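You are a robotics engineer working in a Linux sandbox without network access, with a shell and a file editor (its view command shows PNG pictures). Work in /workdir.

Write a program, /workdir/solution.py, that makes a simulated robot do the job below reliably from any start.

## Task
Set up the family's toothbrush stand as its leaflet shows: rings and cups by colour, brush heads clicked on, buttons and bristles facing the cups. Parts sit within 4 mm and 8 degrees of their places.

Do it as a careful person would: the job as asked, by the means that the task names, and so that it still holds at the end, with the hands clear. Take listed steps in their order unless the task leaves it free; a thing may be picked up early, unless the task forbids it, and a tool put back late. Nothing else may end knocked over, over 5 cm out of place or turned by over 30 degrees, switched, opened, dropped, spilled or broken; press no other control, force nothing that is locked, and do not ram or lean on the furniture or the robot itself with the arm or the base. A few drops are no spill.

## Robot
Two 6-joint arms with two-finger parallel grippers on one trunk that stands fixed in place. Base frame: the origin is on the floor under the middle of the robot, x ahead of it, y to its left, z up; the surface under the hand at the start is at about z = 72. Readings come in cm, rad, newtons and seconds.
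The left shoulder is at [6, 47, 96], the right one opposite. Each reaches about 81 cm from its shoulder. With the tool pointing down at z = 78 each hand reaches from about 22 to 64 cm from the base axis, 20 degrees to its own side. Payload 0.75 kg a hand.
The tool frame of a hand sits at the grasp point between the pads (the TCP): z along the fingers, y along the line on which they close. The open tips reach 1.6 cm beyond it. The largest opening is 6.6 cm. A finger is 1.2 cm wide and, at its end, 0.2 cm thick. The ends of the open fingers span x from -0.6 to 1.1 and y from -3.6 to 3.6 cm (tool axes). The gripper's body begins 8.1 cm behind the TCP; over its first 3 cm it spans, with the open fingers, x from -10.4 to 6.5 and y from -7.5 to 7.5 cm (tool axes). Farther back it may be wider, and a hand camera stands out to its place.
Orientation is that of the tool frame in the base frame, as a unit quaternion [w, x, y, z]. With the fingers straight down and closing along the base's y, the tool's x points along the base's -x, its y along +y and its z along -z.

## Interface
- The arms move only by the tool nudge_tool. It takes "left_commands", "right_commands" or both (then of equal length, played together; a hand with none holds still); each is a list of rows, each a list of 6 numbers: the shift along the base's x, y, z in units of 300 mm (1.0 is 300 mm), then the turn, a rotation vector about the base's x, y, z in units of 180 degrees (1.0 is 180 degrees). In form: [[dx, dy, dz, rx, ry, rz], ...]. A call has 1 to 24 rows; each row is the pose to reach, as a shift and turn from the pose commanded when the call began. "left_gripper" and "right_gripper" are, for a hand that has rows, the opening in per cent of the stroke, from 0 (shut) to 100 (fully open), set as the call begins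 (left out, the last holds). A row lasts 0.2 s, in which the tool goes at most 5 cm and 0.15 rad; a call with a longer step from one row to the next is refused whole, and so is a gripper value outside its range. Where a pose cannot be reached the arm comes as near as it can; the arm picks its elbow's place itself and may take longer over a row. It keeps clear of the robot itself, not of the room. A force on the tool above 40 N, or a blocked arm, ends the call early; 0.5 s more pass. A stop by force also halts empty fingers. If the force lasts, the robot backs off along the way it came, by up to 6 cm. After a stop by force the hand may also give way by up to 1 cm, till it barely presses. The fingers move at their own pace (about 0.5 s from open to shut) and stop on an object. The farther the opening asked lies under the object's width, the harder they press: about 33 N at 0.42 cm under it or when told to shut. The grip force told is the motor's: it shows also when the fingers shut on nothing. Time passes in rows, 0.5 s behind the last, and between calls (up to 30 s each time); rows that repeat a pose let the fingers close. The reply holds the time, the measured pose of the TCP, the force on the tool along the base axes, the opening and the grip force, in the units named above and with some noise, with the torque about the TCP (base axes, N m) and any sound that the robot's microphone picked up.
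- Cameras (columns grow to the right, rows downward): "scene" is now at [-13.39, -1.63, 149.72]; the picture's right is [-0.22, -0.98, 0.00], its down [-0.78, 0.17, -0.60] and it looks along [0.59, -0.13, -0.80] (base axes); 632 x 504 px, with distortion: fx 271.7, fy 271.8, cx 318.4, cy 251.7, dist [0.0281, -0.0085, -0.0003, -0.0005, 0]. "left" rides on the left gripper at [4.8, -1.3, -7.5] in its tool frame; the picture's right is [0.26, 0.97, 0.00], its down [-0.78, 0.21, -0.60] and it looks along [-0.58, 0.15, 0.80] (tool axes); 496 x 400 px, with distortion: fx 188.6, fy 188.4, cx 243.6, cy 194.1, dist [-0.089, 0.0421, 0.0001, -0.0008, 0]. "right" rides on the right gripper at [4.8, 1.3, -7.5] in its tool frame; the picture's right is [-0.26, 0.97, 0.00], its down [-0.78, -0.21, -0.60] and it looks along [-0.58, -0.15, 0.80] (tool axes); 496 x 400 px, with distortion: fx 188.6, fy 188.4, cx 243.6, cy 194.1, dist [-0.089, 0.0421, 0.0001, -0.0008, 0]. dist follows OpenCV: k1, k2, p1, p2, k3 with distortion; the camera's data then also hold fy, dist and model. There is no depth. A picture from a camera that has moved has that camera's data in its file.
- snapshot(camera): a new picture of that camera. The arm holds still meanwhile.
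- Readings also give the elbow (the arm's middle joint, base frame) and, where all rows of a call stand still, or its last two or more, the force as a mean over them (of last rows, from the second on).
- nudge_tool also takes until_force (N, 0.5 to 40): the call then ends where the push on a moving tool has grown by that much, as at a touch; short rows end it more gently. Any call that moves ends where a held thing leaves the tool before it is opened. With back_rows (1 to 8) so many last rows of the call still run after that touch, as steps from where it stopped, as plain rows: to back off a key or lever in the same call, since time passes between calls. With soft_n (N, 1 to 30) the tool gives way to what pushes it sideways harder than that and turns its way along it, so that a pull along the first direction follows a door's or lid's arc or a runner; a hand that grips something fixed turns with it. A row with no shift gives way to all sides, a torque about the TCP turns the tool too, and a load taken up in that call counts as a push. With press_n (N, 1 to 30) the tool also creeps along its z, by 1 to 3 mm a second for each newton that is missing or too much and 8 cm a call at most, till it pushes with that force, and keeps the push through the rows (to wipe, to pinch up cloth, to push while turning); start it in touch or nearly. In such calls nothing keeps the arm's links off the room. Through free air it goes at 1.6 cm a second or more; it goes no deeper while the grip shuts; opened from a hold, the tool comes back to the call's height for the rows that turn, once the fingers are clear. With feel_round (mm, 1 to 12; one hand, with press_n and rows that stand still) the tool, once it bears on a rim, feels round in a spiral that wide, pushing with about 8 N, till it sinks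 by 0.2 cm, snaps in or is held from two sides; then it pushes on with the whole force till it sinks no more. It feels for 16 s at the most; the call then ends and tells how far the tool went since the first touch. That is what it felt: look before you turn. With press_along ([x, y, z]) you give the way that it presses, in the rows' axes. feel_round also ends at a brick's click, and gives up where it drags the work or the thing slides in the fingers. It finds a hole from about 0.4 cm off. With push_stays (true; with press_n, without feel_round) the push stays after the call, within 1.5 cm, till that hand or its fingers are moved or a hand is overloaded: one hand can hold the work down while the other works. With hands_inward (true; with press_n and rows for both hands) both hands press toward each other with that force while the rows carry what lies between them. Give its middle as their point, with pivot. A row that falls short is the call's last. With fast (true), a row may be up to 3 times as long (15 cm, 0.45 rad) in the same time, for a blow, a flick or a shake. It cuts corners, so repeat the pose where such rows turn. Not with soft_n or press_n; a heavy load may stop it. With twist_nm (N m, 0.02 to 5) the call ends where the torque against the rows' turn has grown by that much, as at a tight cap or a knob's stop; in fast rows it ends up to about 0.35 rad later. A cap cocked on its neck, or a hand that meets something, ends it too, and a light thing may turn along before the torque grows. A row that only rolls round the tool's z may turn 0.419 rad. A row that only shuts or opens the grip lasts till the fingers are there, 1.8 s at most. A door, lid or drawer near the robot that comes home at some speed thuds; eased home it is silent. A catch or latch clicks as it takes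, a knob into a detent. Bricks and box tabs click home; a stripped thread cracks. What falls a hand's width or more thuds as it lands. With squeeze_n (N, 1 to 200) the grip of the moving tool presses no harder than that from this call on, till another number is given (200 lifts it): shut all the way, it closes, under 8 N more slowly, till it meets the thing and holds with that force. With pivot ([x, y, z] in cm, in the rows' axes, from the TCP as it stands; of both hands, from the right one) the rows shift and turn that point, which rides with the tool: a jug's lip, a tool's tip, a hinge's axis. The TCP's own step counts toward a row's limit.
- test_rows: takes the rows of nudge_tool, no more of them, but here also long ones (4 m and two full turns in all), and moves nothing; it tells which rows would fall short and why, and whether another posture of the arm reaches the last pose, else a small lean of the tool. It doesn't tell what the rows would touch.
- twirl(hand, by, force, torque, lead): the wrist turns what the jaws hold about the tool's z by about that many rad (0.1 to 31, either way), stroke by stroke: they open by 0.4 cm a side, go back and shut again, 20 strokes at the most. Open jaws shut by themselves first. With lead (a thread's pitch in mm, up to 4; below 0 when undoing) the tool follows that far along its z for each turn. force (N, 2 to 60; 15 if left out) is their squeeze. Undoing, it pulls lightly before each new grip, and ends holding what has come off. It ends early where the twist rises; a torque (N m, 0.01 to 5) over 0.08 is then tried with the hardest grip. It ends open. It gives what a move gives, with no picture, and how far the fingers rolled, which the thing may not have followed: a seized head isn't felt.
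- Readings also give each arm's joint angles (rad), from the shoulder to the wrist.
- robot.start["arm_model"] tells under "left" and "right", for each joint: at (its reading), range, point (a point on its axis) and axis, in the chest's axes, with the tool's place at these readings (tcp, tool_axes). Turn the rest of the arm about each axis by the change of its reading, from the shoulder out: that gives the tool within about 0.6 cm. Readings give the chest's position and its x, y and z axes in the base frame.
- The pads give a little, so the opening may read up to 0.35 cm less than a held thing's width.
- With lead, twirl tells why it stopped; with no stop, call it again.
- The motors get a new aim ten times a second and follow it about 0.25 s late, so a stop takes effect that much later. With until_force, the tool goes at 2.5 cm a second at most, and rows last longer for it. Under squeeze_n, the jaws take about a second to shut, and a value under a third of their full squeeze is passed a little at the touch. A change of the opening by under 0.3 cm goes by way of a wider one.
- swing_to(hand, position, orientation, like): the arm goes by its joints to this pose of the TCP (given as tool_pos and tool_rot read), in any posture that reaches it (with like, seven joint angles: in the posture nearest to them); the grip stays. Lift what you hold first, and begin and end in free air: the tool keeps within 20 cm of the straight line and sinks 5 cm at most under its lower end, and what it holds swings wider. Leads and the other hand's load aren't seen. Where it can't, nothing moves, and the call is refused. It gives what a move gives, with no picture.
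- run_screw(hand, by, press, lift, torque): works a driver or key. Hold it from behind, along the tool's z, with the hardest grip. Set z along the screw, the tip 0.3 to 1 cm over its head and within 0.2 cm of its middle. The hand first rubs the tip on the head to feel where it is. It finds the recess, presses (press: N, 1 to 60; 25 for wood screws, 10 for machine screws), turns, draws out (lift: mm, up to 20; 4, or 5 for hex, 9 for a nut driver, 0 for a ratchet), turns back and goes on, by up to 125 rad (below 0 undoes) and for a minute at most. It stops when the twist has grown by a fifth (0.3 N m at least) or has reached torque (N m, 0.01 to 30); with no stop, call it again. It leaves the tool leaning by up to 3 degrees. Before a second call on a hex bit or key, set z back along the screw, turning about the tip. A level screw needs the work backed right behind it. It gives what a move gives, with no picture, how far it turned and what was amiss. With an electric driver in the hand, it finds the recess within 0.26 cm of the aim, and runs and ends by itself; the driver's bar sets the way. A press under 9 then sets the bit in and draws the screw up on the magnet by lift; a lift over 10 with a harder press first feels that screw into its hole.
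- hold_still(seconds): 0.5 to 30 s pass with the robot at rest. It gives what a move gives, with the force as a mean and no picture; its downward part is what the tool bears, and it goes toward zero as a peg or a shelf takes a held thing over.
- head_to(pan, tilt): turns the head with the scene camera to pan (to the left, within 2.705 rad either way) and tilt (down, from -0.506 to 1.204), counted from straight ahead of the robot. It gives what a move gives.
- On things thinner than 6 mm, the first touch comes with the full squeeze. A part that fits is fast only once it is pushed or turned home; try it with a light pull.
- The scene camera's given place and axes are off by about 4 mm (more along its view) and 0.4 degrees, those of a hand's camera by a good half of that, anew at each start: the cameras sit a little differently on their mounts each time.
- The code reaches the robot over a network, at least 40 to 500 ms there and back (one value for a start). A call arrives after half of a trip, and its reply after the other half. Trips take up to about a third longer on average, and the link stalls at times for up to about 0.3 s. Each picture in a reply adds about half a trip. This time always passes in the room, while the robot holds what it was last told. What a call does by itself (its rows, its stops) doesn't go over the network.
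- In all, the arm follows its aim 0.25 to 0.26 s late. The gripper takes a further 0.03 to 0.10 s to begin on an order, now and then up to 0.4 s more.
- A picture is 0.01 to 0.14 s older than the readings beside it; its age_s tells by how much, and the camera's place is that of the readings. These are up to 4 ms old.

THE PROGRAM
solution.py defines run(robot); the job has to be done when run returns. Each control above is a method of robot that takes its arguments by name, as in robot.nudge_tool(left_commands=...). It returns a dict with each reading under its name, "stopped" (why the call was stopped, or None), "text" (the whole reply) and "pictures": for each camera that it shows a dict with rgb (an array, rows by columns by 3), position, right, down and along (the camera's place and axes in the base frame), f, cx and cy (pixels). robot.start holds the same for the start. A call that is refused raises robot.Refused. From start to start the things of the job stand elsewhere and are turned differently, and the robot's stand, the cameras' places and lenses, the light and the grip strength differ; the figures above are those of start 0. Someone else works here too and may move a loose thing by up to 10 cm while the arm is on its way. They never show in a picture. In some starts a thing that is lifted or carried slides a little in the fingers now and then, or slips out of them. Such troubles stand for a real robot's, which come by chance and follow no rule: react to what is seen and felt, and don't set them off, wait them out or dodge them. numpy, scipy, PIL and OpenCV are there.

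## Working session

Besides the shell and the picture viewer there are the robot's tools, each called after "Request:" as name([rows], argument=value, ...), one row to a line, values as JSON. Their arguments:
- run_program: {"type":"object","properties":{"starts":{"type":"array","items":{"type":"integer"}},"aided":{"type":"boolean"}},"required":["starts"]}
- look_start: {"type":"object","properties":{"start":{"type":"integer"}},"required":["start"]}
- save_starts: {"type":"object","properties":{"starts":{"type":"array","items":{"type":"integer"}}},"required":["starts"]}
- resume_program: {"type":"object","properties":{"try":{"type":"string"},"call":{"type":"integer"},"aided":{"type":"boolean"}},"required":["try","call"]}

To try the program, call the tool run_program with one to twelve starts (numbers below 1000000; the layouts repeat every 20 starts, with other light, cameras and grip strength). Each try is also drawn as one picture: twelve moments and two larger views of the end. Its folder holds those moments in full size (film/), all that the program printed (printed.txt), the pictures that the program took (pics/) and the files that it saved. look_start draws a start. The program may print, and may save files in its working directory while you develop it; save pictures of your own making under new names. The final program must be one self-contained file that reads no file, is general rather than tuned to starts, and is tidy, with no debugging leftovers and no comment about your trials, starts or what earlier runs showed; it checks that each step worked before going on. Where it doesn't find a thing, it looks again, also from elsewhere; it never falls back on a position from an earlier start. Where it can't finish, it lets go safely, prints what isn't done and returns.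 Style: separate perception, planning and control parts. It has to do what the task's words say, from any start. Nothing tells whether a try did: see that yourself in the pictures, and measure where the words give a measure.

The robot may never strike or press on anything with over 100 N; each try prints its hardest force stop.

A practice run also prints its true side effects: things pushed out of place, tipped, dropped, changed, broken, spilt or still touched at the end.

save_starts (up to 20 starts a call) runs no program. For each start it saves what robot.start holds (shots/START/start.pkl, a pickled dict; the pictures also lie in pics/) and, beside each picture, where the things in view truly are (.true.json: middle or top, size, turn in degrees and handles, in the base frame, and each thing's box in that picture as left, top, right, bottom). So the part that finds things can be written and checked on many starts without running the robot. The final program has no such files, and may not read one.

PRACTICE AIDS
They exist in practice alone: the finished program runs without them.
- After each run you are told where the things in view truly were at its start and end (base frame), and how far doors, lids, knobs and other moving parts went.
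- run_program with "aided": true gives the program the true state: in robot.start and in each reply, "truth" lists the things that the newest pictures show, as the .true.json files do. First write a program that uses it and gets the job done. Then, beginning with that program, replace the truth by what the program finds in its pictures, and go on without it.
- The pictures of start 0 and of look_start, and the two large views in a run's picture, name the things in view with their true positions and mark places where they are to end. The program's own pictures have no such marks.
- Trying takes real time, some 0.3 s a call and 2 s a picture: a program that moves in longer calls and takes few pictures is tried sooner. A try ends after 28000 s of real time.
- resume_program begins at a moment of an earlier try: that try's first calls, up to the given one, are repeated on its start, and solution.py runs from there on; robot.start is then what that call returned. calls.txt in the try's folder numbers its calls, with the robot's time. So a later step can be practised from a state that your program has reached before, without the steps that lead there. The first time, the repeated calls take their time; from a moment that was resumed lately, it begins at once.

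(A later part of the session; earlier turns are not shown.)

```bash
cd /workdir; cat src/bb_shapes.py src/a_head.py
```

```text
# ======================================================================================
# The shapes of the parts and of the gripper
# ======================================================================================

def circle(centre, radius, count=36):
    """Points of a level circle, and their tangents."""
    angle = (np.arange(count) + 0.5) * 2 * np.pi / count
    spoke = np.c_[np.cos(angle), np.sin(angle), np.zeros(count)]
    return centre + radius * spoke, np.cross(UP, spoke)


def line(a, b, count):
    a, b = np.array(a, float), np.array(b, float)
    share = (np.arange(count)[:, None] + 0.5) / count
    return a + (b - a) * share, np.tile(unit(b - a), (count, 1))


def join(curves):
    return tuple(np.vstack(part) for part in zip(*curves))


class Shape:
    """A stack of oval sections along z, with its foot at the origin and its front toward +x.

    A section is (z, radius) or (z, half depth, half width, forward offset).  rims are the
    circles (z, radius) and seams the straight lines that show as edges besides the outline.
    plain is the range of z in which the shape is smooth and of one colour.
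    """

    def __init__(self, kind, sections, rims=(), seams=(), bore=None, step=0.25, plain=(0, 99), mark=None):
        self.kind, self.bore, self.plain, self.mark = kind, bore, plain, mark
        self.sections = np.array([s if len(s) == 4 else (s[0], s[1], s[1], 0) for s in sections], float)
        self.height = self.sections[-1, 0]
        self.radius = (self.sections[:, 1:3].max(axis=1) + np.abs(self.sections[:, 3])).max()
        self.middle = UP * self.height / 2
        self.extent = np.hypot(self.radius, self.height / 2)
        rows, slopes = [], []
        for low, high in zip(self.sections, self.sections[1:]):
            if high[0] - low[0] > 0.3 and low[0] < plain[1]:
                count = max(3, int((high[0] - low[0]) / step))
                rows += [low + (high - low) * (i + 0.7) / (count + 0.4) for i in range(count)]
                slopes += [(high - low) / (high[0] - low[0])] * count
        self.rows, self.slopes = np.array(rows), np.array(slopes)
        self.creases = join([circle(UP * z, r, int(16 + 14 * r)) for z, r in rims] + [line(*s) for s in seams])
        self.cloud = self.skin(np.linspace(0, self.height, int(self.height / 0.6) + 2), int(4 + 7 * self.radius))

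    def section_at(self, z):
        return [np.interp(z, self.sections[:, 0], self.sections[:, i]) for i in (1, 2, 3)]

    def skin(self, heights, count):
        angle = np.arange(count) * 2 * np.pi / count
        depth, width, offset = (v[:, None] for v in self.section_at(np.asarray(heights)))
        x, y = offset + depth * np.cos(angle), width * np.sin(angle)
        return np.stack([x, y, np.asarray(heights)[:, None] + 0 * x], -1).reshape(-1, 3)

    def distance(self, points):
        """About how far points lie outside the shape, taken as filled."""
        z = points[..., 2]
        best = np.inf
        for level in (z, z - 0.8):
            level = np.clip(level, 0, self.height)
            depth, width, offset = self.section_at(level)
            x, y = points[..., 0] - offset, points[..., 1]
            side = np.hypot(x, y) * (1 - 1 / np.maximum(np.hypot(x / depth, y / width), 1e-6))
            side = np.where(side > 0, np.minimum(side, np.hypot(x, np.maximum(np.abs(y) - width, 0))), side)
            gap = np.abs(z - level)
            best = np.minimum(best, np.where(gap > 0, np.hypot(np.maximum(side, 0), gap), side))
        return best

    def contains(self, points, hollow, skin=0.04):
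        z = points[..., 2]
        depth, width, offset = self.section_at(z)
        x, y = points[..., 0] - offset, points[..., 1]
        solid = (z > skin) & (z < self.height - skin) & (np.hypot(x / (depth - skin), y / (width - skin)) < 1)
        if hollow and self.bore:
            solid &= np.hypot(x, y) > np.interp(z, *zip(*self.bore)) + skin * (z > self.bore[0][0])
        return solid

    def hides(self, points, eye):
        """Which of the points the shape hides from the eye; both in the shape's frame."""
        way = unit(eye - points)
        reach = 2 * self.extent * np.linspace(0.1, 1, 40) ** 2
        own = np.linalg.norm(points - self.middle, axis=1).max() < self.extent + 0.1
        if not own:
            level = np.maximum((way[:, :2] ** 2).sum(axis=1), 1e-6)
            nearest = np.clip(-(points[:, :2] * way[:, :2]).sum(axis=1) / level, 0, None)
            reach = nearest[:, None] + np.linspace(-1, 1, 15) * self.radius / np.sqrt(level)[:, None]
            reach = np.clip(reach, 0.15, np.linalg.norm(eye - points, axis=1)[:, None])
        return self.contains(points[:, None] + way[:, None] * np.atleast_2d(reach)[..., None], own).any(axis=1)

    def outline(self, eye):
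        """Where the sight lines from the eye graze the shape: points and tangents."""
        z, depth, width, offset = self.rows.T
        _, d_depth, d_width, d_offset = self.slopes.T
        angle = np.linspace(0, 2 * np.pi, 49)[:, None]
        cos, sin, rise = np.cos(angle), np.sin(angle), eye[2] - z
        facing = (width * cos * (eye[0] - offset - depth * cos - (d_offset + d_depth * cos) * rise)
                  + depth * sin * (eye[1] - width * sin - d_width * sin * rise))
        k, i = np.nonzero(facing[:-1] * facing[1:] < 0)
        at = (k + facing[k, i] / (facing[k, i] - facing[k + 1, i])) * 2 * np.pi / 48
        cos, sin = np.cos(at), np.sin(at)
        points = np.c_[offset[i] + depth[i] * cos, width[i] * sin, z[i]]
        return points, unit(np.c_[d_offset[i] + d_depth[i] * cos, d_width[i] * sin, np.ones(len(i))])

    def edges(self, eye):
        points, tangents = join([self.outline(eye), self.creases])
        seen = ~self.hides(points, eye)
        return points[seen], tangents[seen]


class Mark:
    """Patches of another colour that tell a part's front.

    Patches and what may hide them are boxes (back, front, half width, height, half height).  tone rates
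    pixels from 0 to 1 as being of the mark, within a window (half width, half height, distance from the axis).
    """

    def __init__(self, patches, others, window, tone):
        back, front, width, z, half = np.array(patches + others).T
        self.walls = np.array([np.c_[back, -width, z - half], np.c_[front, width, z + half]])
        self.patches, self.window, self.tone = len(patches), window, tone
        self.middle = UP * z[:self.patches].mean()

    def seen(self, eye, points):
        """Whether the sight lines through the points first meet a patch; all in the part's frame."""
        near, far = (self.walls - eye)[:, :, None, None] / (points - eye + 1e-9)
        enter, leave = np.minimum(near, far).max(axis=-1), np.maximum(near, far).min(axis=-1)
        enter[enter > leave] = np.inf
        return enter[:self.patches].min(axis=0) < enter[self.patches:].min(axis=0)


class Stand:
    """The stand, with its origin at the mouth of the middle socket and the cups' wells toward -x."""

    PLACES = (12.35, 5.15, -5.15, -12.35)
    SOCKET_FLOOR, DECK, WELL_FLOOR, TRAY, TABLE = -1.7, -1.0, -1.6, -2.3, -3.2
    FRONT, LABELS, WELLS, STEP, BACK, HALF_WIDTH = -11.3, -10.0, -6.4, -2.9, 2.8, 16.0
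    middle = np.array([-3.0, 0, 0])

    def __init__(self):
        curves = [circle((0, 0, 0), 1.77)]
        for y in self.PLACES:
            curves += [circle((0, y, 0), 1.57), circle((0, y, 0), 1.96), circle((self.WELLS, y, self.DECK), 2.5)]
            corners = [(self.LABELS + 0.6 * a, y + 2.2 * b, self.DECK) for a, b in ((1, 1), (1, -1), (-1, -1), (-1, 1))]
            curves += [line(a, b, 8) for a, b in zip(corners, corners[1:] + corners)]
        self.creases = join(curves)

    def top(self, points, margin=0.0):
        x, inside = points[..., 0], np.abs(points[..., 1]) < self.HALF_WIDTH + margin
        inside &= (x > self.FRONT - margin) & (x < self.BACK + margin)
        return np.where(inside, np.where(x > self.STEP - margin, 0, self.DECK), -np.inf)

    def edges(self, eye):
        return self.creases


COLOURS = ("blue", "pink", "green", "yellow")
STAND = Stand()
SHOULDER, NECK_TOP, CLICK, CAP = 11.75, 12.65, 0.85, 2.5
BUTTON = Mark([(1.15, 1.28, 0.5, 8.3, 0.28), (1.15, 1.28, 0.3, 8.3, 0.5)], [(-0.9, 0.9, 0.9, 8.3, 3), (-1.2, 1.2, 0.45, 8.3, 3)],
              (0.95, 1.0, 0.8), lambda rgb: 2.2 - 2.8 * rgb.sum(axis=-1) / np.percentile(rgb.sum(axis=-1) + 1, 75))
BRISTLES = Mark([(0.33, 1.2, 0.45, z, 0.17) for z in (6.2, 6.9)],
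                [(-0.3, 0.33, 0.6, 6.5, 1.1), (0.33, 1.2, 0.45, 6.55, 0.17)] + [(0.33, 1.2, 0.27, z, 0.17) for z in (5.85, 7.25)],
                (1.7, 1.5, 0), lambda rgb: 4.2 * np.log((rgb[..., 2] + 25) / (rgb[..., 0] + 25)) - 0.46)
HANDLE = Shape("handle", [(0, 1.27), (8, 1.27), (10.4, 1.22), (SHOULDER - 0.1, 1.15), (SHOULDER, 1.1), (SHOULDER + 0.01, 0.66),
                          (NECK_TOP - 0.12, 0.66), (NECK_TOP, 0.52), (NECK_TOP + 0.01, 0.18), (14.4, 0.18)],
               rims=[(0.03, 1.26), (SHOULDER - 0.05, 1.14), (SHOULDER + 0.02, 0.66), (NECK_TOP - 0.06, 0.6)], mark=BUTTON)
RING = Shape("ring", [(0, 1.16), (0.9, 1.16)], rims=[(0.02, 1.15), (0.88, 1.15), (0.8, 0.72)],
             bore=[(0, 0.72), (0.8, 0.72), (0.9, 0.82)], step=0.2)
HEAD = Shape("head", [(0, 0.69), (1.85, 0.69), (3, 0.54), (4.1, 0.33), (5.3, 0.29), (5.5, 0.8, 0.6, 0.5), (7.3, 0.8, 0.6, 0.5),
                      (7.6, 0.25)], rims=[(0.02, 0.68)], step=0.2, plain=(0, 5.3), mark=BRISTLES)
TUBE = Shape("tube", [(0, 1.5), (CAP, 1.5), (4, 1.42, 1.56, 0), (8, 0.92, 1.9, 0), (12.7, 0.1, 2.25, 0)],
             rims=[(0.02, 1.49), (CAP, 1.5)], seams=[((0, -2.1, 12.7), (0, 2.1, 12.7), 16)], step=0.35, plain=(CAP, 12.7))
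CUP = Shape("cup", [(0, 2.25), (7.8, 2.9)], rims=[(0.02, 2.24), (7.77, 2.9), (7.8, 2.72)],
            bore=[(0.3, -1), (0.31, 2.1), (7.8, 2.72)], step=0.3)


class Hand:
    """The gripper at a pose, as convex pieces."""

    FINGER = [[(x, y, 1.55) for x in (-0.12, 0.87) for y in (0, 0.15)]
              + [(1.45, 0, -1.2), (-0.65, 0, -1.2), (2.05, 0.35, -4.1), (1.95, 2.35, -3.9), (-1.6, 0.5, -6.1), (-1.6, 2.5, -6.1)],
              [(x, y, z) for x, z in ((2, -4), (2.5, -4.5), (2.7, -5.1), (2.5, -5.7), (2, -6.1), (-1, -6)) for y in (0.45, 2.5)],
              [(x, y, z) for x in (-1.5, 2) for y in (0.6, 2.65) for z in (-6, -8.5)]]
    PAD = [(x, y, z) for x in (-0.6, 0.9) for y in (0, 0.25) for z in (1.55, -1.2)]
    BODY = [((-3.2, 2.7), (-7.5, 7.5), (-8.1, -12)), ((-3.5, 3.5), (-4, 4), (-12, -16)),
            ((-12.4, -3), (-2.5, 2.5), (-9, -15)), ((2.7, 6.5), (-3, 3), (-7.3, -10.5))]

    def __init__(self, tool, opening):
        self.tool, self.back = tool, inverse(tool)
        self.planes, self.firsts, corners = self.pieces(round(opening, 1))
        self.corners, self.opening = apply(tool, corners), opening

    def balls(self):
        """Balls (x, y, z, radius) that cover the hand."""
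        balls = [(0.3, side * (self.opening / 2 + y), z, r) for side in (-1, 1) for y, z, r in ((0.3, 0, 1.6), (1, -3, 2.3), (1.5, -6.5, 3))]
        balls = np.array(balls + [(0, y, -10, 4.3) for y in (-5, 0, 5)] + [(4.6, 0, -9, 3.9), (-6, 0, -12, 4.5), (-10, 0, -12, 4.5), (0, 0, -15, 4.5)])
        return np.c_[apply(self.tool, balls[:, :3]), balls[:, 3]]

    @classmethod
    def fingers(cls, opening, more=()):
        return [(np.array(piece) + [0, opening / 2, 0]) * [1, side, 1] for piece in cls.FINGER + list(more) for side in (-1, 1)]

    @classmethod
    @cache
    def pieces(cls, opening):
        pieces = cls.fingers(opening, [cls.PAD]) + [np.array(list(itertools.product(*box))) for box in cls.BODY]
        planes = [np.unique(ConvexHull(piece).equations.round(4), axis=0) for piece in pieces]
        return np.vstack(planes), np.cumsum([0] + [len(p) for p in planes[:-1]]), np.vstack(pieces)

    def heights(self, points):
        return apply(self.back, points) @ self.planes[:, :3].T + self.planes[:, 3]

    def distance(self, points):
        return np.maximum.reduceat(self.heights(points), self.firsts, axis=1).min(axis=1)

    def hides(self, points, eye):
        a, b = self.heights(points) - 0.08, self.heights(eye[None]) - 0.08
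        cut = a / (a - b + 1e-9)
        enter = np.maximum.reduceat(np.where(a > 0, np.where(b > 0, 2, cut), 0), self.firsts, axis=1)
        leave = np.minimum.reduceat(np.where((b > 0) & (a <= 0), cut, 1), self.firsts, axis=1)
        return (enter < leave).any(axis=1)


class Balls:
    """Something bulky, such as an arm, as balls (x, y, z, radius)."""

    def __init__(self, balls):
        self.centres, self.radii = balls[:, :3], balls[:, 3]

    def hides(self, points, eye):
        way, offsets = points - eye, self.centres - eye
        share = np.clip(way @ offsets.T / (way ** 2).sum(axis=1)[:, None], 0, 1)
        return (np.linalg.norm(share[..., None] * way[:, None] - offsets, axis=-1) < self.radii).any(axis=1)


# ======================================================================================
# What is known of the table
# ======================================================================================

class Part:
    """A thing of the job.  Its pose is None while it isn't found; place is its index on the stand.

    It is seated once it was seen to sit in its place, studied if its front was seen from close by before
    it was picked up, and faint if a mere glance can't tell that it is there.
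    """

    def __init__(self, shape, colour, pose=None, place=None):
        self.shape, self.colour, self.pose, self.place = shape, colour, pose, place
        self.seated = self.clicked = self.studied = self.faint = False

    def __str__(self):
        return self.shape.kind if self.colour == "pale" else f"{self.colour} {self.shape.kind}"

    @property
    def middle(self):
        return apply(self.pose, self.shape.middle)

    @property
    def cloud(self):
        return apply(self.pose, self.shape.cloud)

    def distance(self, points):
        return self.shape.distance(apply(inverse(self.pose), points))

    def hides(self, points, eye):
        back = inverse(self.pose)
        return self.shape.hides(apply(back, points), apply(back, eye))


class World:
    """The stand, the tray, the parts, and points on everything else that stands about."""

    def __init__(self):
        self.stand = self.tray = self.tray_size = None
        self.clutter = self.pins = np.zeros((0, 3))
        self.parts = ([Part(HANDLE, "pale") for _ in COLOURS] + [Part(RING, c, place=i) for i, c in enumerate(COLOURS)]
                      + [Part(HEAD, "pale") for _ in COLOURS] + [Part(TUBE, "orange", place=0)]
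                      + [Part(CUP, c, place=i) for i, c in enumerate(COLOURS)])

    def known(self, *but):
        return [part for part in self.parts if part.pose is not None and part not in but]

    def seated(self, shape, place):
        return next((p for p in self.parts if p.shape is shape and p.seated and p.place == place), None)

    def assign(self, part, place):
        for other in self.parts:
            if other.shape is part.shape and other.place == place:
                other.place = None
        part.place = place

    def bearer(self, part):
        """The handle that a ring or a head goes on."""
        return self.seated(HANDLE, part.place) if part.shape in (RING, HEAD) else None

    def has_place(self, shape, place):
        """Whether all that has to be on a place before this shape is there."""
        return place is not None and all(self.seated(below, place) for below in {RING: [HANDLE], HEAD: [HANDLE, RING]}.get(shape, []))

    def stack(self, part):
        """A part and the seated parts that make one brush with it, from the bottom up."""
        shapes = (HANDLE, RING, HEAD) if part.shape in (HANDLE, RING, HEAD) else (part.shape,)
        return list(filter(None, (part if shape is part.shape else self.seated(shape, part.place) for shape in shapes)))

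    def on_stand(self, points, margin=0.0):
        return np.isfinite(STAND.top(apply(inverse(self.stand), points), margin))

    def inside_tray(self, points):
        """How far within the tray's edge the points lie."""
        return (self.tray_size - np.abs(apply(inverse(self.tray), points)[..., :2])).min(axis=-1)

    def ground(self, points, margin=0.0):
        """The height of the table, the tray or the stand under the points."""
        below = np.where(self.inside_tray(points) > -margin, STAND.TRAY, STAND.TABLE)
        return self.stand[2, 3] + np.maximum(below, STAND.top(apply(inverse(self.stand), points), margin))

    def hides(self, points, eye):
        """Points in a socket or a well are out of sight."""
        return points[:, 2] < self.stand[2, 3] + STAND.top(apply(inverse(self.stand), points)) - 0.25

    def goal(self, part, place=None, bearer=None):
        """Where a part comes to rest, by the pose of what bears it: its handle or else the stand."""
        place = part.place if place is None else place
        if part.shape in (RING, HEAD):
            handle = self.seated(HANDLE, place).pose if bearer is None else bearer
            level = SHOULDER if part.shape is RING else NECK_TOP + CLICK * (not part.clicked)
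            return upright(apply(handle, UP * level), yaw_of(self.stand) + np.pi)
        y = STAND.PLACES[place]
        foot = {HANDLE: (0, y, STAND.SOCKET_FLOOR), TUBE: (0, 0, STAND.SOCKET_FLOOR), CUP: (STAND.WELLS, y, STAND.WELL_FLOOR)}
        return (self.stand if bearer is None else bearer) @ upright(foot[part.shape], np.pi)
"""Sets up the family toothbrush stand: handles, name rings, brush heads, toothpaste, cups.

Lengths are in cm and angles in rad.  A pose is a 4 x 4 matrix in the base frame.
"""
import copy
import itertools
from collections import Counter, namedtuple
from functools import cache, cached_property

import cv2
import numpy as np
from scipy.spatial import ConvexHull
from scipy.spatial.distance import cdist
from scipy.spatial.transform import Rotation
```

```bash
cd /workdir; cat src/g_control.py src/d_fit.py
```

```text
# ======================================================================================
# Control
# ======================================================================================

class Arm:
    """One arm's state, and the aims that make up for its sag and for the play of its sticking joints."""

    PLAY = np.array([4.3, 11.5, 8.3, 2.3, 1.9, 3.7]) / 1000
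    SAG = np.array([0, 0.17, 0.17, 0.8, 0.43, 0.8]) / 1000
    STIFFNESS = np.array([100, 260, 235, 50, 100, 50]) * 100

    def __init__(self, side, start):
        self.side, self.hand = side, 1 if side == "left" else -1
        self.model = Chain(start["arm_model"][side], make_pose(start["chest position"], np.transpose(start["chest axes"])))
        self.read(start)
        self.eye = Eye(start["pictures"][side], self.model, self.model.forward(self.reading))
        self.aim, self.bias = self.reading.copy(), np.zeros(6)
        self.part, self.in_hand = None, None

    def read(self, reply):
        self.angles = reply[self.side + "_joint angles"]
        q = np.array(self.angles)[Chain.JOINTS]
        self.reading = self.model.refine(make_pose(reply[self.side + "_tool_pos"], self.model.forward(q)[:3, :3]), q)
        self.opening, self.force = reply[self.side + "_opening"], np.array(reply[self.side + "_contact_force"])

    @property
    def chain(self):
        return self.eye.chain

    @property
    def joints(self):
        return self.reading + self.eye.zeros

    @property
    def tool(self):
        return self.chain.forward(self.joints)

    def screens(self, near):
        """What of this arm hides things from a camera; from afar its rough bulk will do."""
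        hand = Hand(self.tool, self.opening)
        return [Balls(arm_balls(self.chain, self.joints)), hand if near else Balls(hand.balls())]

    def stance(self, x, y, z, heading, tilt, roll):
        """The joint angles for a pose that is given for the left arm, in degrees, and mirrored for the right one."""
        return self.chain.solve(make_pose((x, y * self.hand, z), hand_turn(*rad([heading * self.hand, tilt, roll * self.hand]))))

    def slant(self, point):
        """A way down to a point on which each of the three big joints keeps turning."""
        outward = unit((point - self.chain.shoulder) * [1, 1, 0])
        return 0.4 * outward + 0.3 * self.hand * np.cross(outward, UP) - UP

    def rest_aim(self, q):
        """The aim under which the joints rest at q, in the middle of their play."""
        tool, points, axes = self.chain.frames(q)
        weights = ((points[2], 2), (points[4], 4), (apply(tool, (-2, 0, -11)), 6))
        moment = sum(np.cross(axes, place - points)[:, 2] * (np.arange(6) < joints) for place, joints in weights)
        return q - self.eye.zeros + self.SAG * moment + self.bias

    def aims(self, path):
        """The aims that lead along a path of joint angles, and the way that each joint last turns."""
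        way, aims, reached = np.zeros(6), [], self.joints
        for q in path:
            moving = np.abs(q - reached) > 3e-4
            way, reached = np.where(moving, np.sign(q - reached), way), np.where(moving, q, reached)
            aims.append(self.rest_aim(q) + way * self.PLAY)
        return aims, way


class Rig:
    """The robot's controls: joint paths, the grippers and the cameras."""

    def __init__(self, robot):
        self.robot = robot
        self.arms = [Arm(side, robot.start) for side in SIDES]
        self.head = Eye(robot.start["pictures"]["scene"])
        for arm in self.arms:
            self.anchor(arm)

    def other(self, arm):
        return self.arms[arm is self.arms[0]]

    def read(self, reply):
        for arm in self.arms:
            arm.read(reply)
            if arm.part:
                arm.part.pose = arm.tool @ arm.in_hand
                arm.part.clicked |= arm.part.shape is HEAD and "snap" in str(reply.get("heard"))
        DEBUG["t"] = reply["t"]  #DBG
        return reply

    def anchor(self, arm):
        """Gives the arm a known aim where it stands; rows count from the last aim."""
        arm.aim = arm.rest_aim(arm.joints)
        pose = arm.model.forward(arm.aim)
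        quaternion = np.roll(Rotation.from_matrix(pose[:3, :3]).as_quat(), 1)
        try:
            self.read(self.robot.swing_to(hand=arm.side, position=pose[:3, 3].tolist(),
                                          orientation=quaternion.tolist(), like=list(arm.angles)))
        except self.robot.Refused:
            arm.aim = arm.rest_aim(arm.joints)

    def send(self, aims, **options):
        """Plays lists of aims, one for each arm named; returns the last reply."""
        for arm, todo in aims.items():
            aims[arm] = []
            for a, b in zip([arm.aim] + todo, todo):
                step = difference(arm.model.forward(b), arm.model.forward(a))
                count = int(max(np.linalg.norm(step[:3]) / 4.6, np.linalg.norm(step[3:]) / 0.14)) + 1
                aims[arm] += list(np.linspace(a, b, count + 1)[1:])
        length = max(map(len, aims.values()))
        for chunk in np.array_split(np.arange(length), -(-length // 24)):
            for arm, todo in aims.items():
                begin, rows = arm.model.forward(arm.aim), [todo[min(i, len(todo) - 1)] for i in chunk]
                options[arm.side + "_commands"] = [
                    (difference(arm.model.forward(q), begin) / np.repeat([30, np.pi], 3)).tolist() for q in rows]
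                arm.aim = rows[-1]
            reply = self.read(self.robot.nudge_tool(**options))
            if reply.get("heard"): print("   SOUND", reply["heard"])  #DBG
            if reply["stopped"] or "out of reach" in reply["text"]:
                print("STOP", reply["stopped"], [l for l in reply["text"].split("\n") if "reach" in l])  #DBG
                for arm in aims:
                    self.anchor(arm)
                raise Doubt(f"the arm was stopped: {reply['stopped'] or 'out of reach'}")
        return reply

    def travel(self, routes, pace=2.4, free=True):
        """Moves arms through their joint waypoints, easing in and out, at about pace cm a row."""
        paths, lengths = {}, {}
        for arm, route in routes.items():
            corners = [arm.joints] + list(route)
            paths[arm] = np.vstack([corners[:1]] + [np.linspace(a, b, 5)[1:] for a, b in zip(corners, corners[1:])])
            tools = [arm.chain.forward(q) for q in paths[arm]]
            steps = np.array([difference(b, a) for a, b in zip(tools, tools[1:])])
            costs = np.c_[np.linalg.norm(steps[:, :3], axis=1), 28 * np.linalg.norm(steps[:, 3:], axis=1),
                          20 * np.abs(np.diff(paths[arm], axis=0))].max(axis=1)
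            lengths[arm] = np.r_[0, np.cumsum(costs + 1e-9)]
        rows = max(length[-1] for length in lengths.values()) / pace + 2
        legs = int(rows / 19) + 1
        ease = (1 - np.cos(np.linspace(0, np.pi, int(rows / legs) + 1)[1:])) / 2
        for leg in range(legs):
            aims, ways = {}, {}
            for arm, length in lengths.items():
                marks = (leg + ease) / legs * length[-1]
                aims[arm], ways[arm] = arm.aims(np.array([np.interp(marks, length, q) for q in paths[arm].T]).T)
                if leg == legs - 1:
                    aims[arm] += [aims[arm][-1]] * 2 + [arm.rest_aim(paths[arm][-1])]
            self.send(aims)
        for arm, path in paths.items():
            if free:
                arm.bias = np.clip(arm.bias + 0.5 * (path[-1] - arm.joints) * np.abs(ways[arm]), -0.03, 0.03)

    def straight(self, arm, goal, pace=1.0, free=True):
        """Moves the tool along a straight line to a pose."""
        start = arm.tool
        count = int(np.linalg.norm(difference(goal, start)[:3]) / 2) + 1
        route = arm.chain.solve(np.array([between(start, goal, (i + 1) / count) for i in range(count)]))
        if not np.isfinite(route).all() or np.abs(route[-1] - arm.joints).max() > 1.2:
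            raise Trouble("a straight move is out of reach")
        self.travel({arm: route}, pace, free)

    def turn(self, arm, point, angle):
        """Turns the tool about the vertical through a point."""
        turns = [upright(point, share * angle) @ make_pose(-point) for share in np.linspace(0, 1, int(abs(angle) / 0.05) + 2)[1:]]
        route = arm.chain.solve(np.array(turns) @ arm.tool)
        if not np.isfinite(route).all():
            raise Trouble("a turn is out of reach")
        self.travel({arm: route}, 0.6, free=False)

    def shift(self, arm, shifts):
        """Shifts the aim without turning it, which the arm follows more finely than a turn."""
        start = arm.model.forward(arm.aim)
        self.send({arm: [arm.model.refine(shifted(start, shift), arm.aim) for shift in shifts]})

    def glide(self, arm, point, target):
        """Brings a point that rides with the tool down to a target, on a slant on which no joint has to turn back."""
        way = arm.slant(target)
        for left in (0.75, 0.5, 0.25, 0):
            miss = target - way * left - apply(arm.tool, point)
            self.shift(arm, [miss / 2, miss] + [miss + way * 0.1, miss + way * 0.1 - UP * 0.6] * (left == 0))
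            print("   glide", left, ((apply(arm.tool, point) - target + way * left) * 10).round(1), arm.force)  #DBG

    def press(self, arm, point, forces):
        """Pushes straight down at a point that rides with the tool, ever harder till the held part clicks, and eases off."""
        give = -arm.chain.jacobian(arm.joints, apply(arm.tool, point))[2] / arm.STIFFNESS
        rest = arm.rest_aim(arm.joints) + np.sign(give) * arm.PLAY
        before, start = apply(arm.tool, point), arm.joints  #DBG
        for force in forces:
            if not arm.part.clicked:
                self.send({arm: list(np.linspace(arm.aim, rest + give * force, 4)[1:])})
                print("   press", force, ((apply(arm.tool, point) - before) * 10).round(1), arm.force, ((arm.joints - start) * 1000).round(0), arm.part.clicked)  #DBG
        self.send({arm: list(np.linspace(arm.aim, arm.rest_aim(arm.joints), 6)[1:])})

    def grip(self, arm, opening, squeeze=200):
        share = float(np.clip(100 * opening / STROKE, 0, 100))
        self.send({arm: [arm.aim] * (7 if opening == 0 else 3)}, squeeze_n=squeeze, **{arm.side + "_gripper": share})

    def look(self, arm=None):
        """A picture from an arm's camera, or else from the head's."""
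        side = arm.side if arm else "scene"
        picture = self.robot.snapshot(camera=side)["pictures"][side]
        if not arm:
            return View(picture, self.head)
        view = View(picture, arm.eye, arm.reading, arm.opening)
        arm.reading = view.joints
        if arm.part:
            arm.part.pose = arm.tool @ arm.in_hand
        return view


# ======================================================================================
# Perception: fitting a shape's edges to pictures
# ======================================================================================

def freedom(shift, turn, axes=np.eye(3)):
    """The expected shifts and turns along and about three axes, as columns of six numbers."""
    columns = np.kron(np.eye(2), axes) * np.r_[np.broadcast_to(shift, 3), np.broadcast_to(turn, 3)]
    return columns[:, np.abs(columns).sum(axis=0) > 0]


class Traces:
    """The picture edges found across each edge point of a shape, in one view."""

    STEP = 0.5

    def __init__(self, view, shape, pose, pivot, columns, reach, screens):
        points, tangents = shape.edges(apply(inverse(pose), view.position))
        points, tangents = apply(pose, points), tangents @ pose[:3, :3].T
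        seen = view.sees(points, screens)
        points, tangents = points[seen], tangents[seen]
        self.view, self.count, self.pixels = view, len(points), view.project(points)
        if self.count < 6:
            return
        along = unit(view.project(points + 0.01 * tangents) - self.pixels)
        self.normals = along[:, ::-1] * [1, -1]
        slope = np.stack([((view.project(points + 0.01 * axis) - self.pixels) * self.normals).sum(axis=1) / 0.01
                          for axis in np.eye(3)], -1)
        spoke = points - pose[:3, 3]
        spoke -= 0.9 * np.outer(spoke @ pose[:3, 2] - getattr(shape, "height", 0) / 2, pose[:3, 2])
        outward = np.sign((slope * spoke).sum(axis=1))
        self.rows = np.c_[slope, np.cross(points - pivot, slope)] @ columns
        self.nuisance = np.c_[slope * view.doubt, outward * 0.2]
        reach = np.clip(reach * np.median(np.linalg.norm(self.rows, axis=1)), 2, 40)
        self.offsets = np.arange(-int(reach / self.STEP) - 1, int(reach / self.STEP) + 2) * self.STEP
        spots = self.pixels[:, None] + self.normals[:, None] * self.offsets[:, None]
        gx, gy = (sample(g, spots, cv2.INTER_CUBIC) for g in view.gradients)
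        across = np.linalg.norm(gx * self.normals[:, :1, None] + gy * self.normals[:, 1:, None], axis=2)
        slant = np.linalg.norm(gx * along[:, :1, None] + gy * along[:, 1:, None], axis=2)
        left, mid, right = across[:, :-2], across[:, 1:-1], across[:, 2:]
        peak = (mid >= left) & (mid > right) & view.shows(spots[:, 1:-1])
        clean = np.maximum(mid - 1.2 * slant[:, 1:-1] - 1.5, 0) * peak
        self.strength = clean / (clean + 5)
        self.places = self.offsets[1:-1] + self.STEP * (right - left) / np.maximum(2 * (2 * mid - left - right), 1e-6) * peak

    def table(self, width):
        """For each point and each offset, how well a picture edge lies there."""
        table = self.strength.copy()
        for k in range(1, min(int(2.5 * width / self.STEP) + 1, table.shape[1])):
            fall = np.exp(-0.5 * (k * self.STEP / width) ** 2)
            table[:, k:] = np.maximum(table[:, k:], self.strength[:, :-k] * fall)
            table[:, :-k] = np.maximum(table[:, :-k], self.strength[:, k:] * fall)
        return np.pad(table, ((0, 0), (1, 1)))

    def score(self, table, trials):
        index = np.clip(np.rint((trials @ self.rows.T - self.offsets[0]) / self.STEP), 0, table.shape[1] - 1)
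        return table[np.arange(self.count), index.astype(int)].sum(axis=1)

    def nearest(self, expected, width):
        """The edge that best answers each point: its offset and its weight."""
        merit = self.strength * np.exp(-0.5 * ((self.places - expected[:, None]) / width) ** 2)
        best = (np.arange(self.count), merit.argmax(axis=1))
        return self.places[best], merit[best]


class Fit:
    """Moves a shape, within its freedom, till its edges lie on those in the views.

    support tells how well they then do, and mark how well the shape's front was seen.
    """

    def __init__(self, shape, pose, views, columns, pivot=None, screens=(), search=True):
        self.pose, self.support, self.count, self.slips, self.mark = pose, 0.0, 0, {}, 0.0
        self.covariance = columns @ columns.T
        pivot = apply(pose, shape.middle) if pivot is None else np.asarray(pivot)
        value = np.zeros(columns.shape[1])
        for reach in ((2.5, 0.6) if search else ()) + (0, 0, 0):
            traces = [Traces(v, shape, self.pose, pivot + columns[:3] @ value, columns, reach, screens) for v in views]
            self.traces = [t for t in traces if t.count >= 6]
            if not self.traces:
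                self.pose, self.support, self.count, self.slips = pose, 0.0, 0, {}
                return
            value = value + (self.search(value, reach / 2.5) if reach else self.settle(value))
            move = columns @ value
            self.pose = make_pose(pivot + move[:3], rotation(move[3:])) @ make_pose(-pivot) @ pose
        self.covariance = columns @ np.linalg.inv(self.hessian) @ columns.T

    @property
    def spread(self):
        return np.sqrt(np.linalg.eigvalsh(self.covariance[:3, :3])[-1])

    @property
    def merit(self):
        return self.support + 0.2 * self.mark

    def aligned(self, view):
        """The view, shifted so that the shape lies just where the view shows it."""
        return view.moved(-self.slips[view], 0.02) if view in self.slips else view

    def search(self, value, size):
        """Random trials round the best few so far, in ever closer rounds."""
        chance = np.random.default_rng(0)
        best = np.zeros((1, len(value)))
        scale = np.median(np.concatenate([np.linalg.norm(t.rows, axis=1) for t in self.traces]))
        sway = np.sqrt(np.mean(np.vstack([t.rows for t in self.traces]) ** 2, axis=0))
        for share in (1.2, 0.4, 0.2, 0.1, 0.05):
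            width = float(np.clip(0.2 * share * size * scale, 0.6, 2.0))
            steps = np.minimum(size, share * size * scale / np.maximum(sway, 1e-6)) if share < 1 else share * size
            trials = np.repeat(best, 500 // len(best) * (3 if share > 1 else 1), axis=0)
            trials = np.vstack([best, trials + chance.normal(size=trials.shape) * steps])
            merit = sum(t.score(t.table(width), trials) for t in self.traces) / sum(t.count for t in self.traces)
            merit -= 0.008 * ((trials + value) ** 2).sum(axis=1)
            best = trials[np.argsort(-merit)[:12]]
        return best[0]

    def settle(self, value):
        """Weighted least squares; each view may be off as a whole by its doubt."""
        step, slips = np.zeros(len(value)), [np.zeros(4) for _ in self.traces]
        for width in (1.3, 0.9, 0.7):
            hessian, gradient, parts, self.merits = np.eye(len(value)), -value.copy(), [], []
            for trace, slip in zip(self.traces, slips):
                place, weight = trace.nearest(trace.rows @ step + trace.nuisance @ slip, width)
                self.merits.append(weight)
                weight = weight / 0.6 ** 2
                own = np.linalg.inv(np.eye(4) + trace.nuisance.T @ (trace.nuisance * weight[:, None]))
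                shared = trace.rows.T @ (trace.nuisance * weight[:, None])
                pull = trace.nuisance.T @ (place * weight)
                hessian += trace.rows.T @ (trace.rows * weight[:, None]) - shared @ own @ shared.T
                gradient += trace.rows.T @ (place * weight) - shared @ own @ pull
                parts.append((own, shared, pull))
            step = np.linalg.solve(hessian, gradient)
            slips = [own @ (pull - shared.T @ step) for own, shared, pull in parts]
        self.hessian, self.count = hessian, sum(t.count for t in self.traces)
        self.support = float(np.concatenate(self.merits).mean())
        self.slips = {t.view: slip[:3] * t.view.doubt for t, slip in zip(self.traces, slips)}
        return step


def patient_fit(shape, pose, views, columns, **options):
    """A fit within the expected freedom or, where that does poorly, within a much wider one."""
    fit = Fit(shape, pose, views, columns, **options)
    wide = Fit(shape, pose, views, 3 * columns, **options) if fit.support < 0.45 else fit
    return wide if wide.support > fit.support + 0.05 else fit


def turn_to_mark(shape, pose, views, screens=(), reach=np.pi):
    """Turns a pose about its axis till the shape's mark lies as in the views; also gives how well it does.

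    The views that face the mark tell the turn most finely, and count most.
    """
    mark, back, patches = shape.mark, inverse(pose), []
    across, upward = (np.arange(-half, half + 0.01, 0.08) for half in mark.window[:2])
    for view in views:
        eye = apply(back, view.position)
        side = unit(np.cross(UP, eye - mark.middle))
        rise = np.cross(unit(eye - mark.middle), side)
        points = mark.middle + across[:, None] * side + upward[:, None, None] * rise
        points = points + np.cross(side, UP) * mark.window[2]
        seen = view.sees(apply(pose, points).reshape(-1, 3), screens).reshape(points.shape[:2])
        if seen.mean() > 0.5:
            pixel = np.linalg.norm(eye - mark.middle) / view.focal
            tone = np.clip(mark.tone(sample(view.balanced, view.project(apply(pose, points)))), 0, 1)
            patches.append((eye, points, tone, seen / (pixel + 0.05) ** 2, 0.6 * pixel / 0.08))

    def merit(angle, shares):
        turn, shared, own = rotation(UP * angle), 0.0, 1e-9
        for (eye, points, tone, weight, blur), share in zip(patches, shares):
            paint = cv2.GaussianBlur(mark.seen(eye @ turn, points @ turn).astype(np.float32), (0, 0), blur)
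            shared += share * (2 * paint * tone * weight).sum()
            own += share * ((paint ** 2 + tone ** 2) * weight).sum()
        return shared / own

    coarse = max(np.arange(-reach, reach + 0.01, rad(10)), key=lambda angle: merit(angle, np.ones(len(patches))))
    facing = [np.exp(-(wrap(np.arctan2(eye[1], eye[0]) - coarse) / rad(30)) ** 2) + 0.02 for eye, *_ in patches]
    angles = coarse + rad(np.arange(-16, 17, 2))
    merits = np.array([merit(angle, facing) for angle in angles])
    weights = np.maximum(merits - merits.max() + 0.02, 0)
    return pose @ upright((0, 0, 0), angles @ weights / weights.sum()), merits.max()
```

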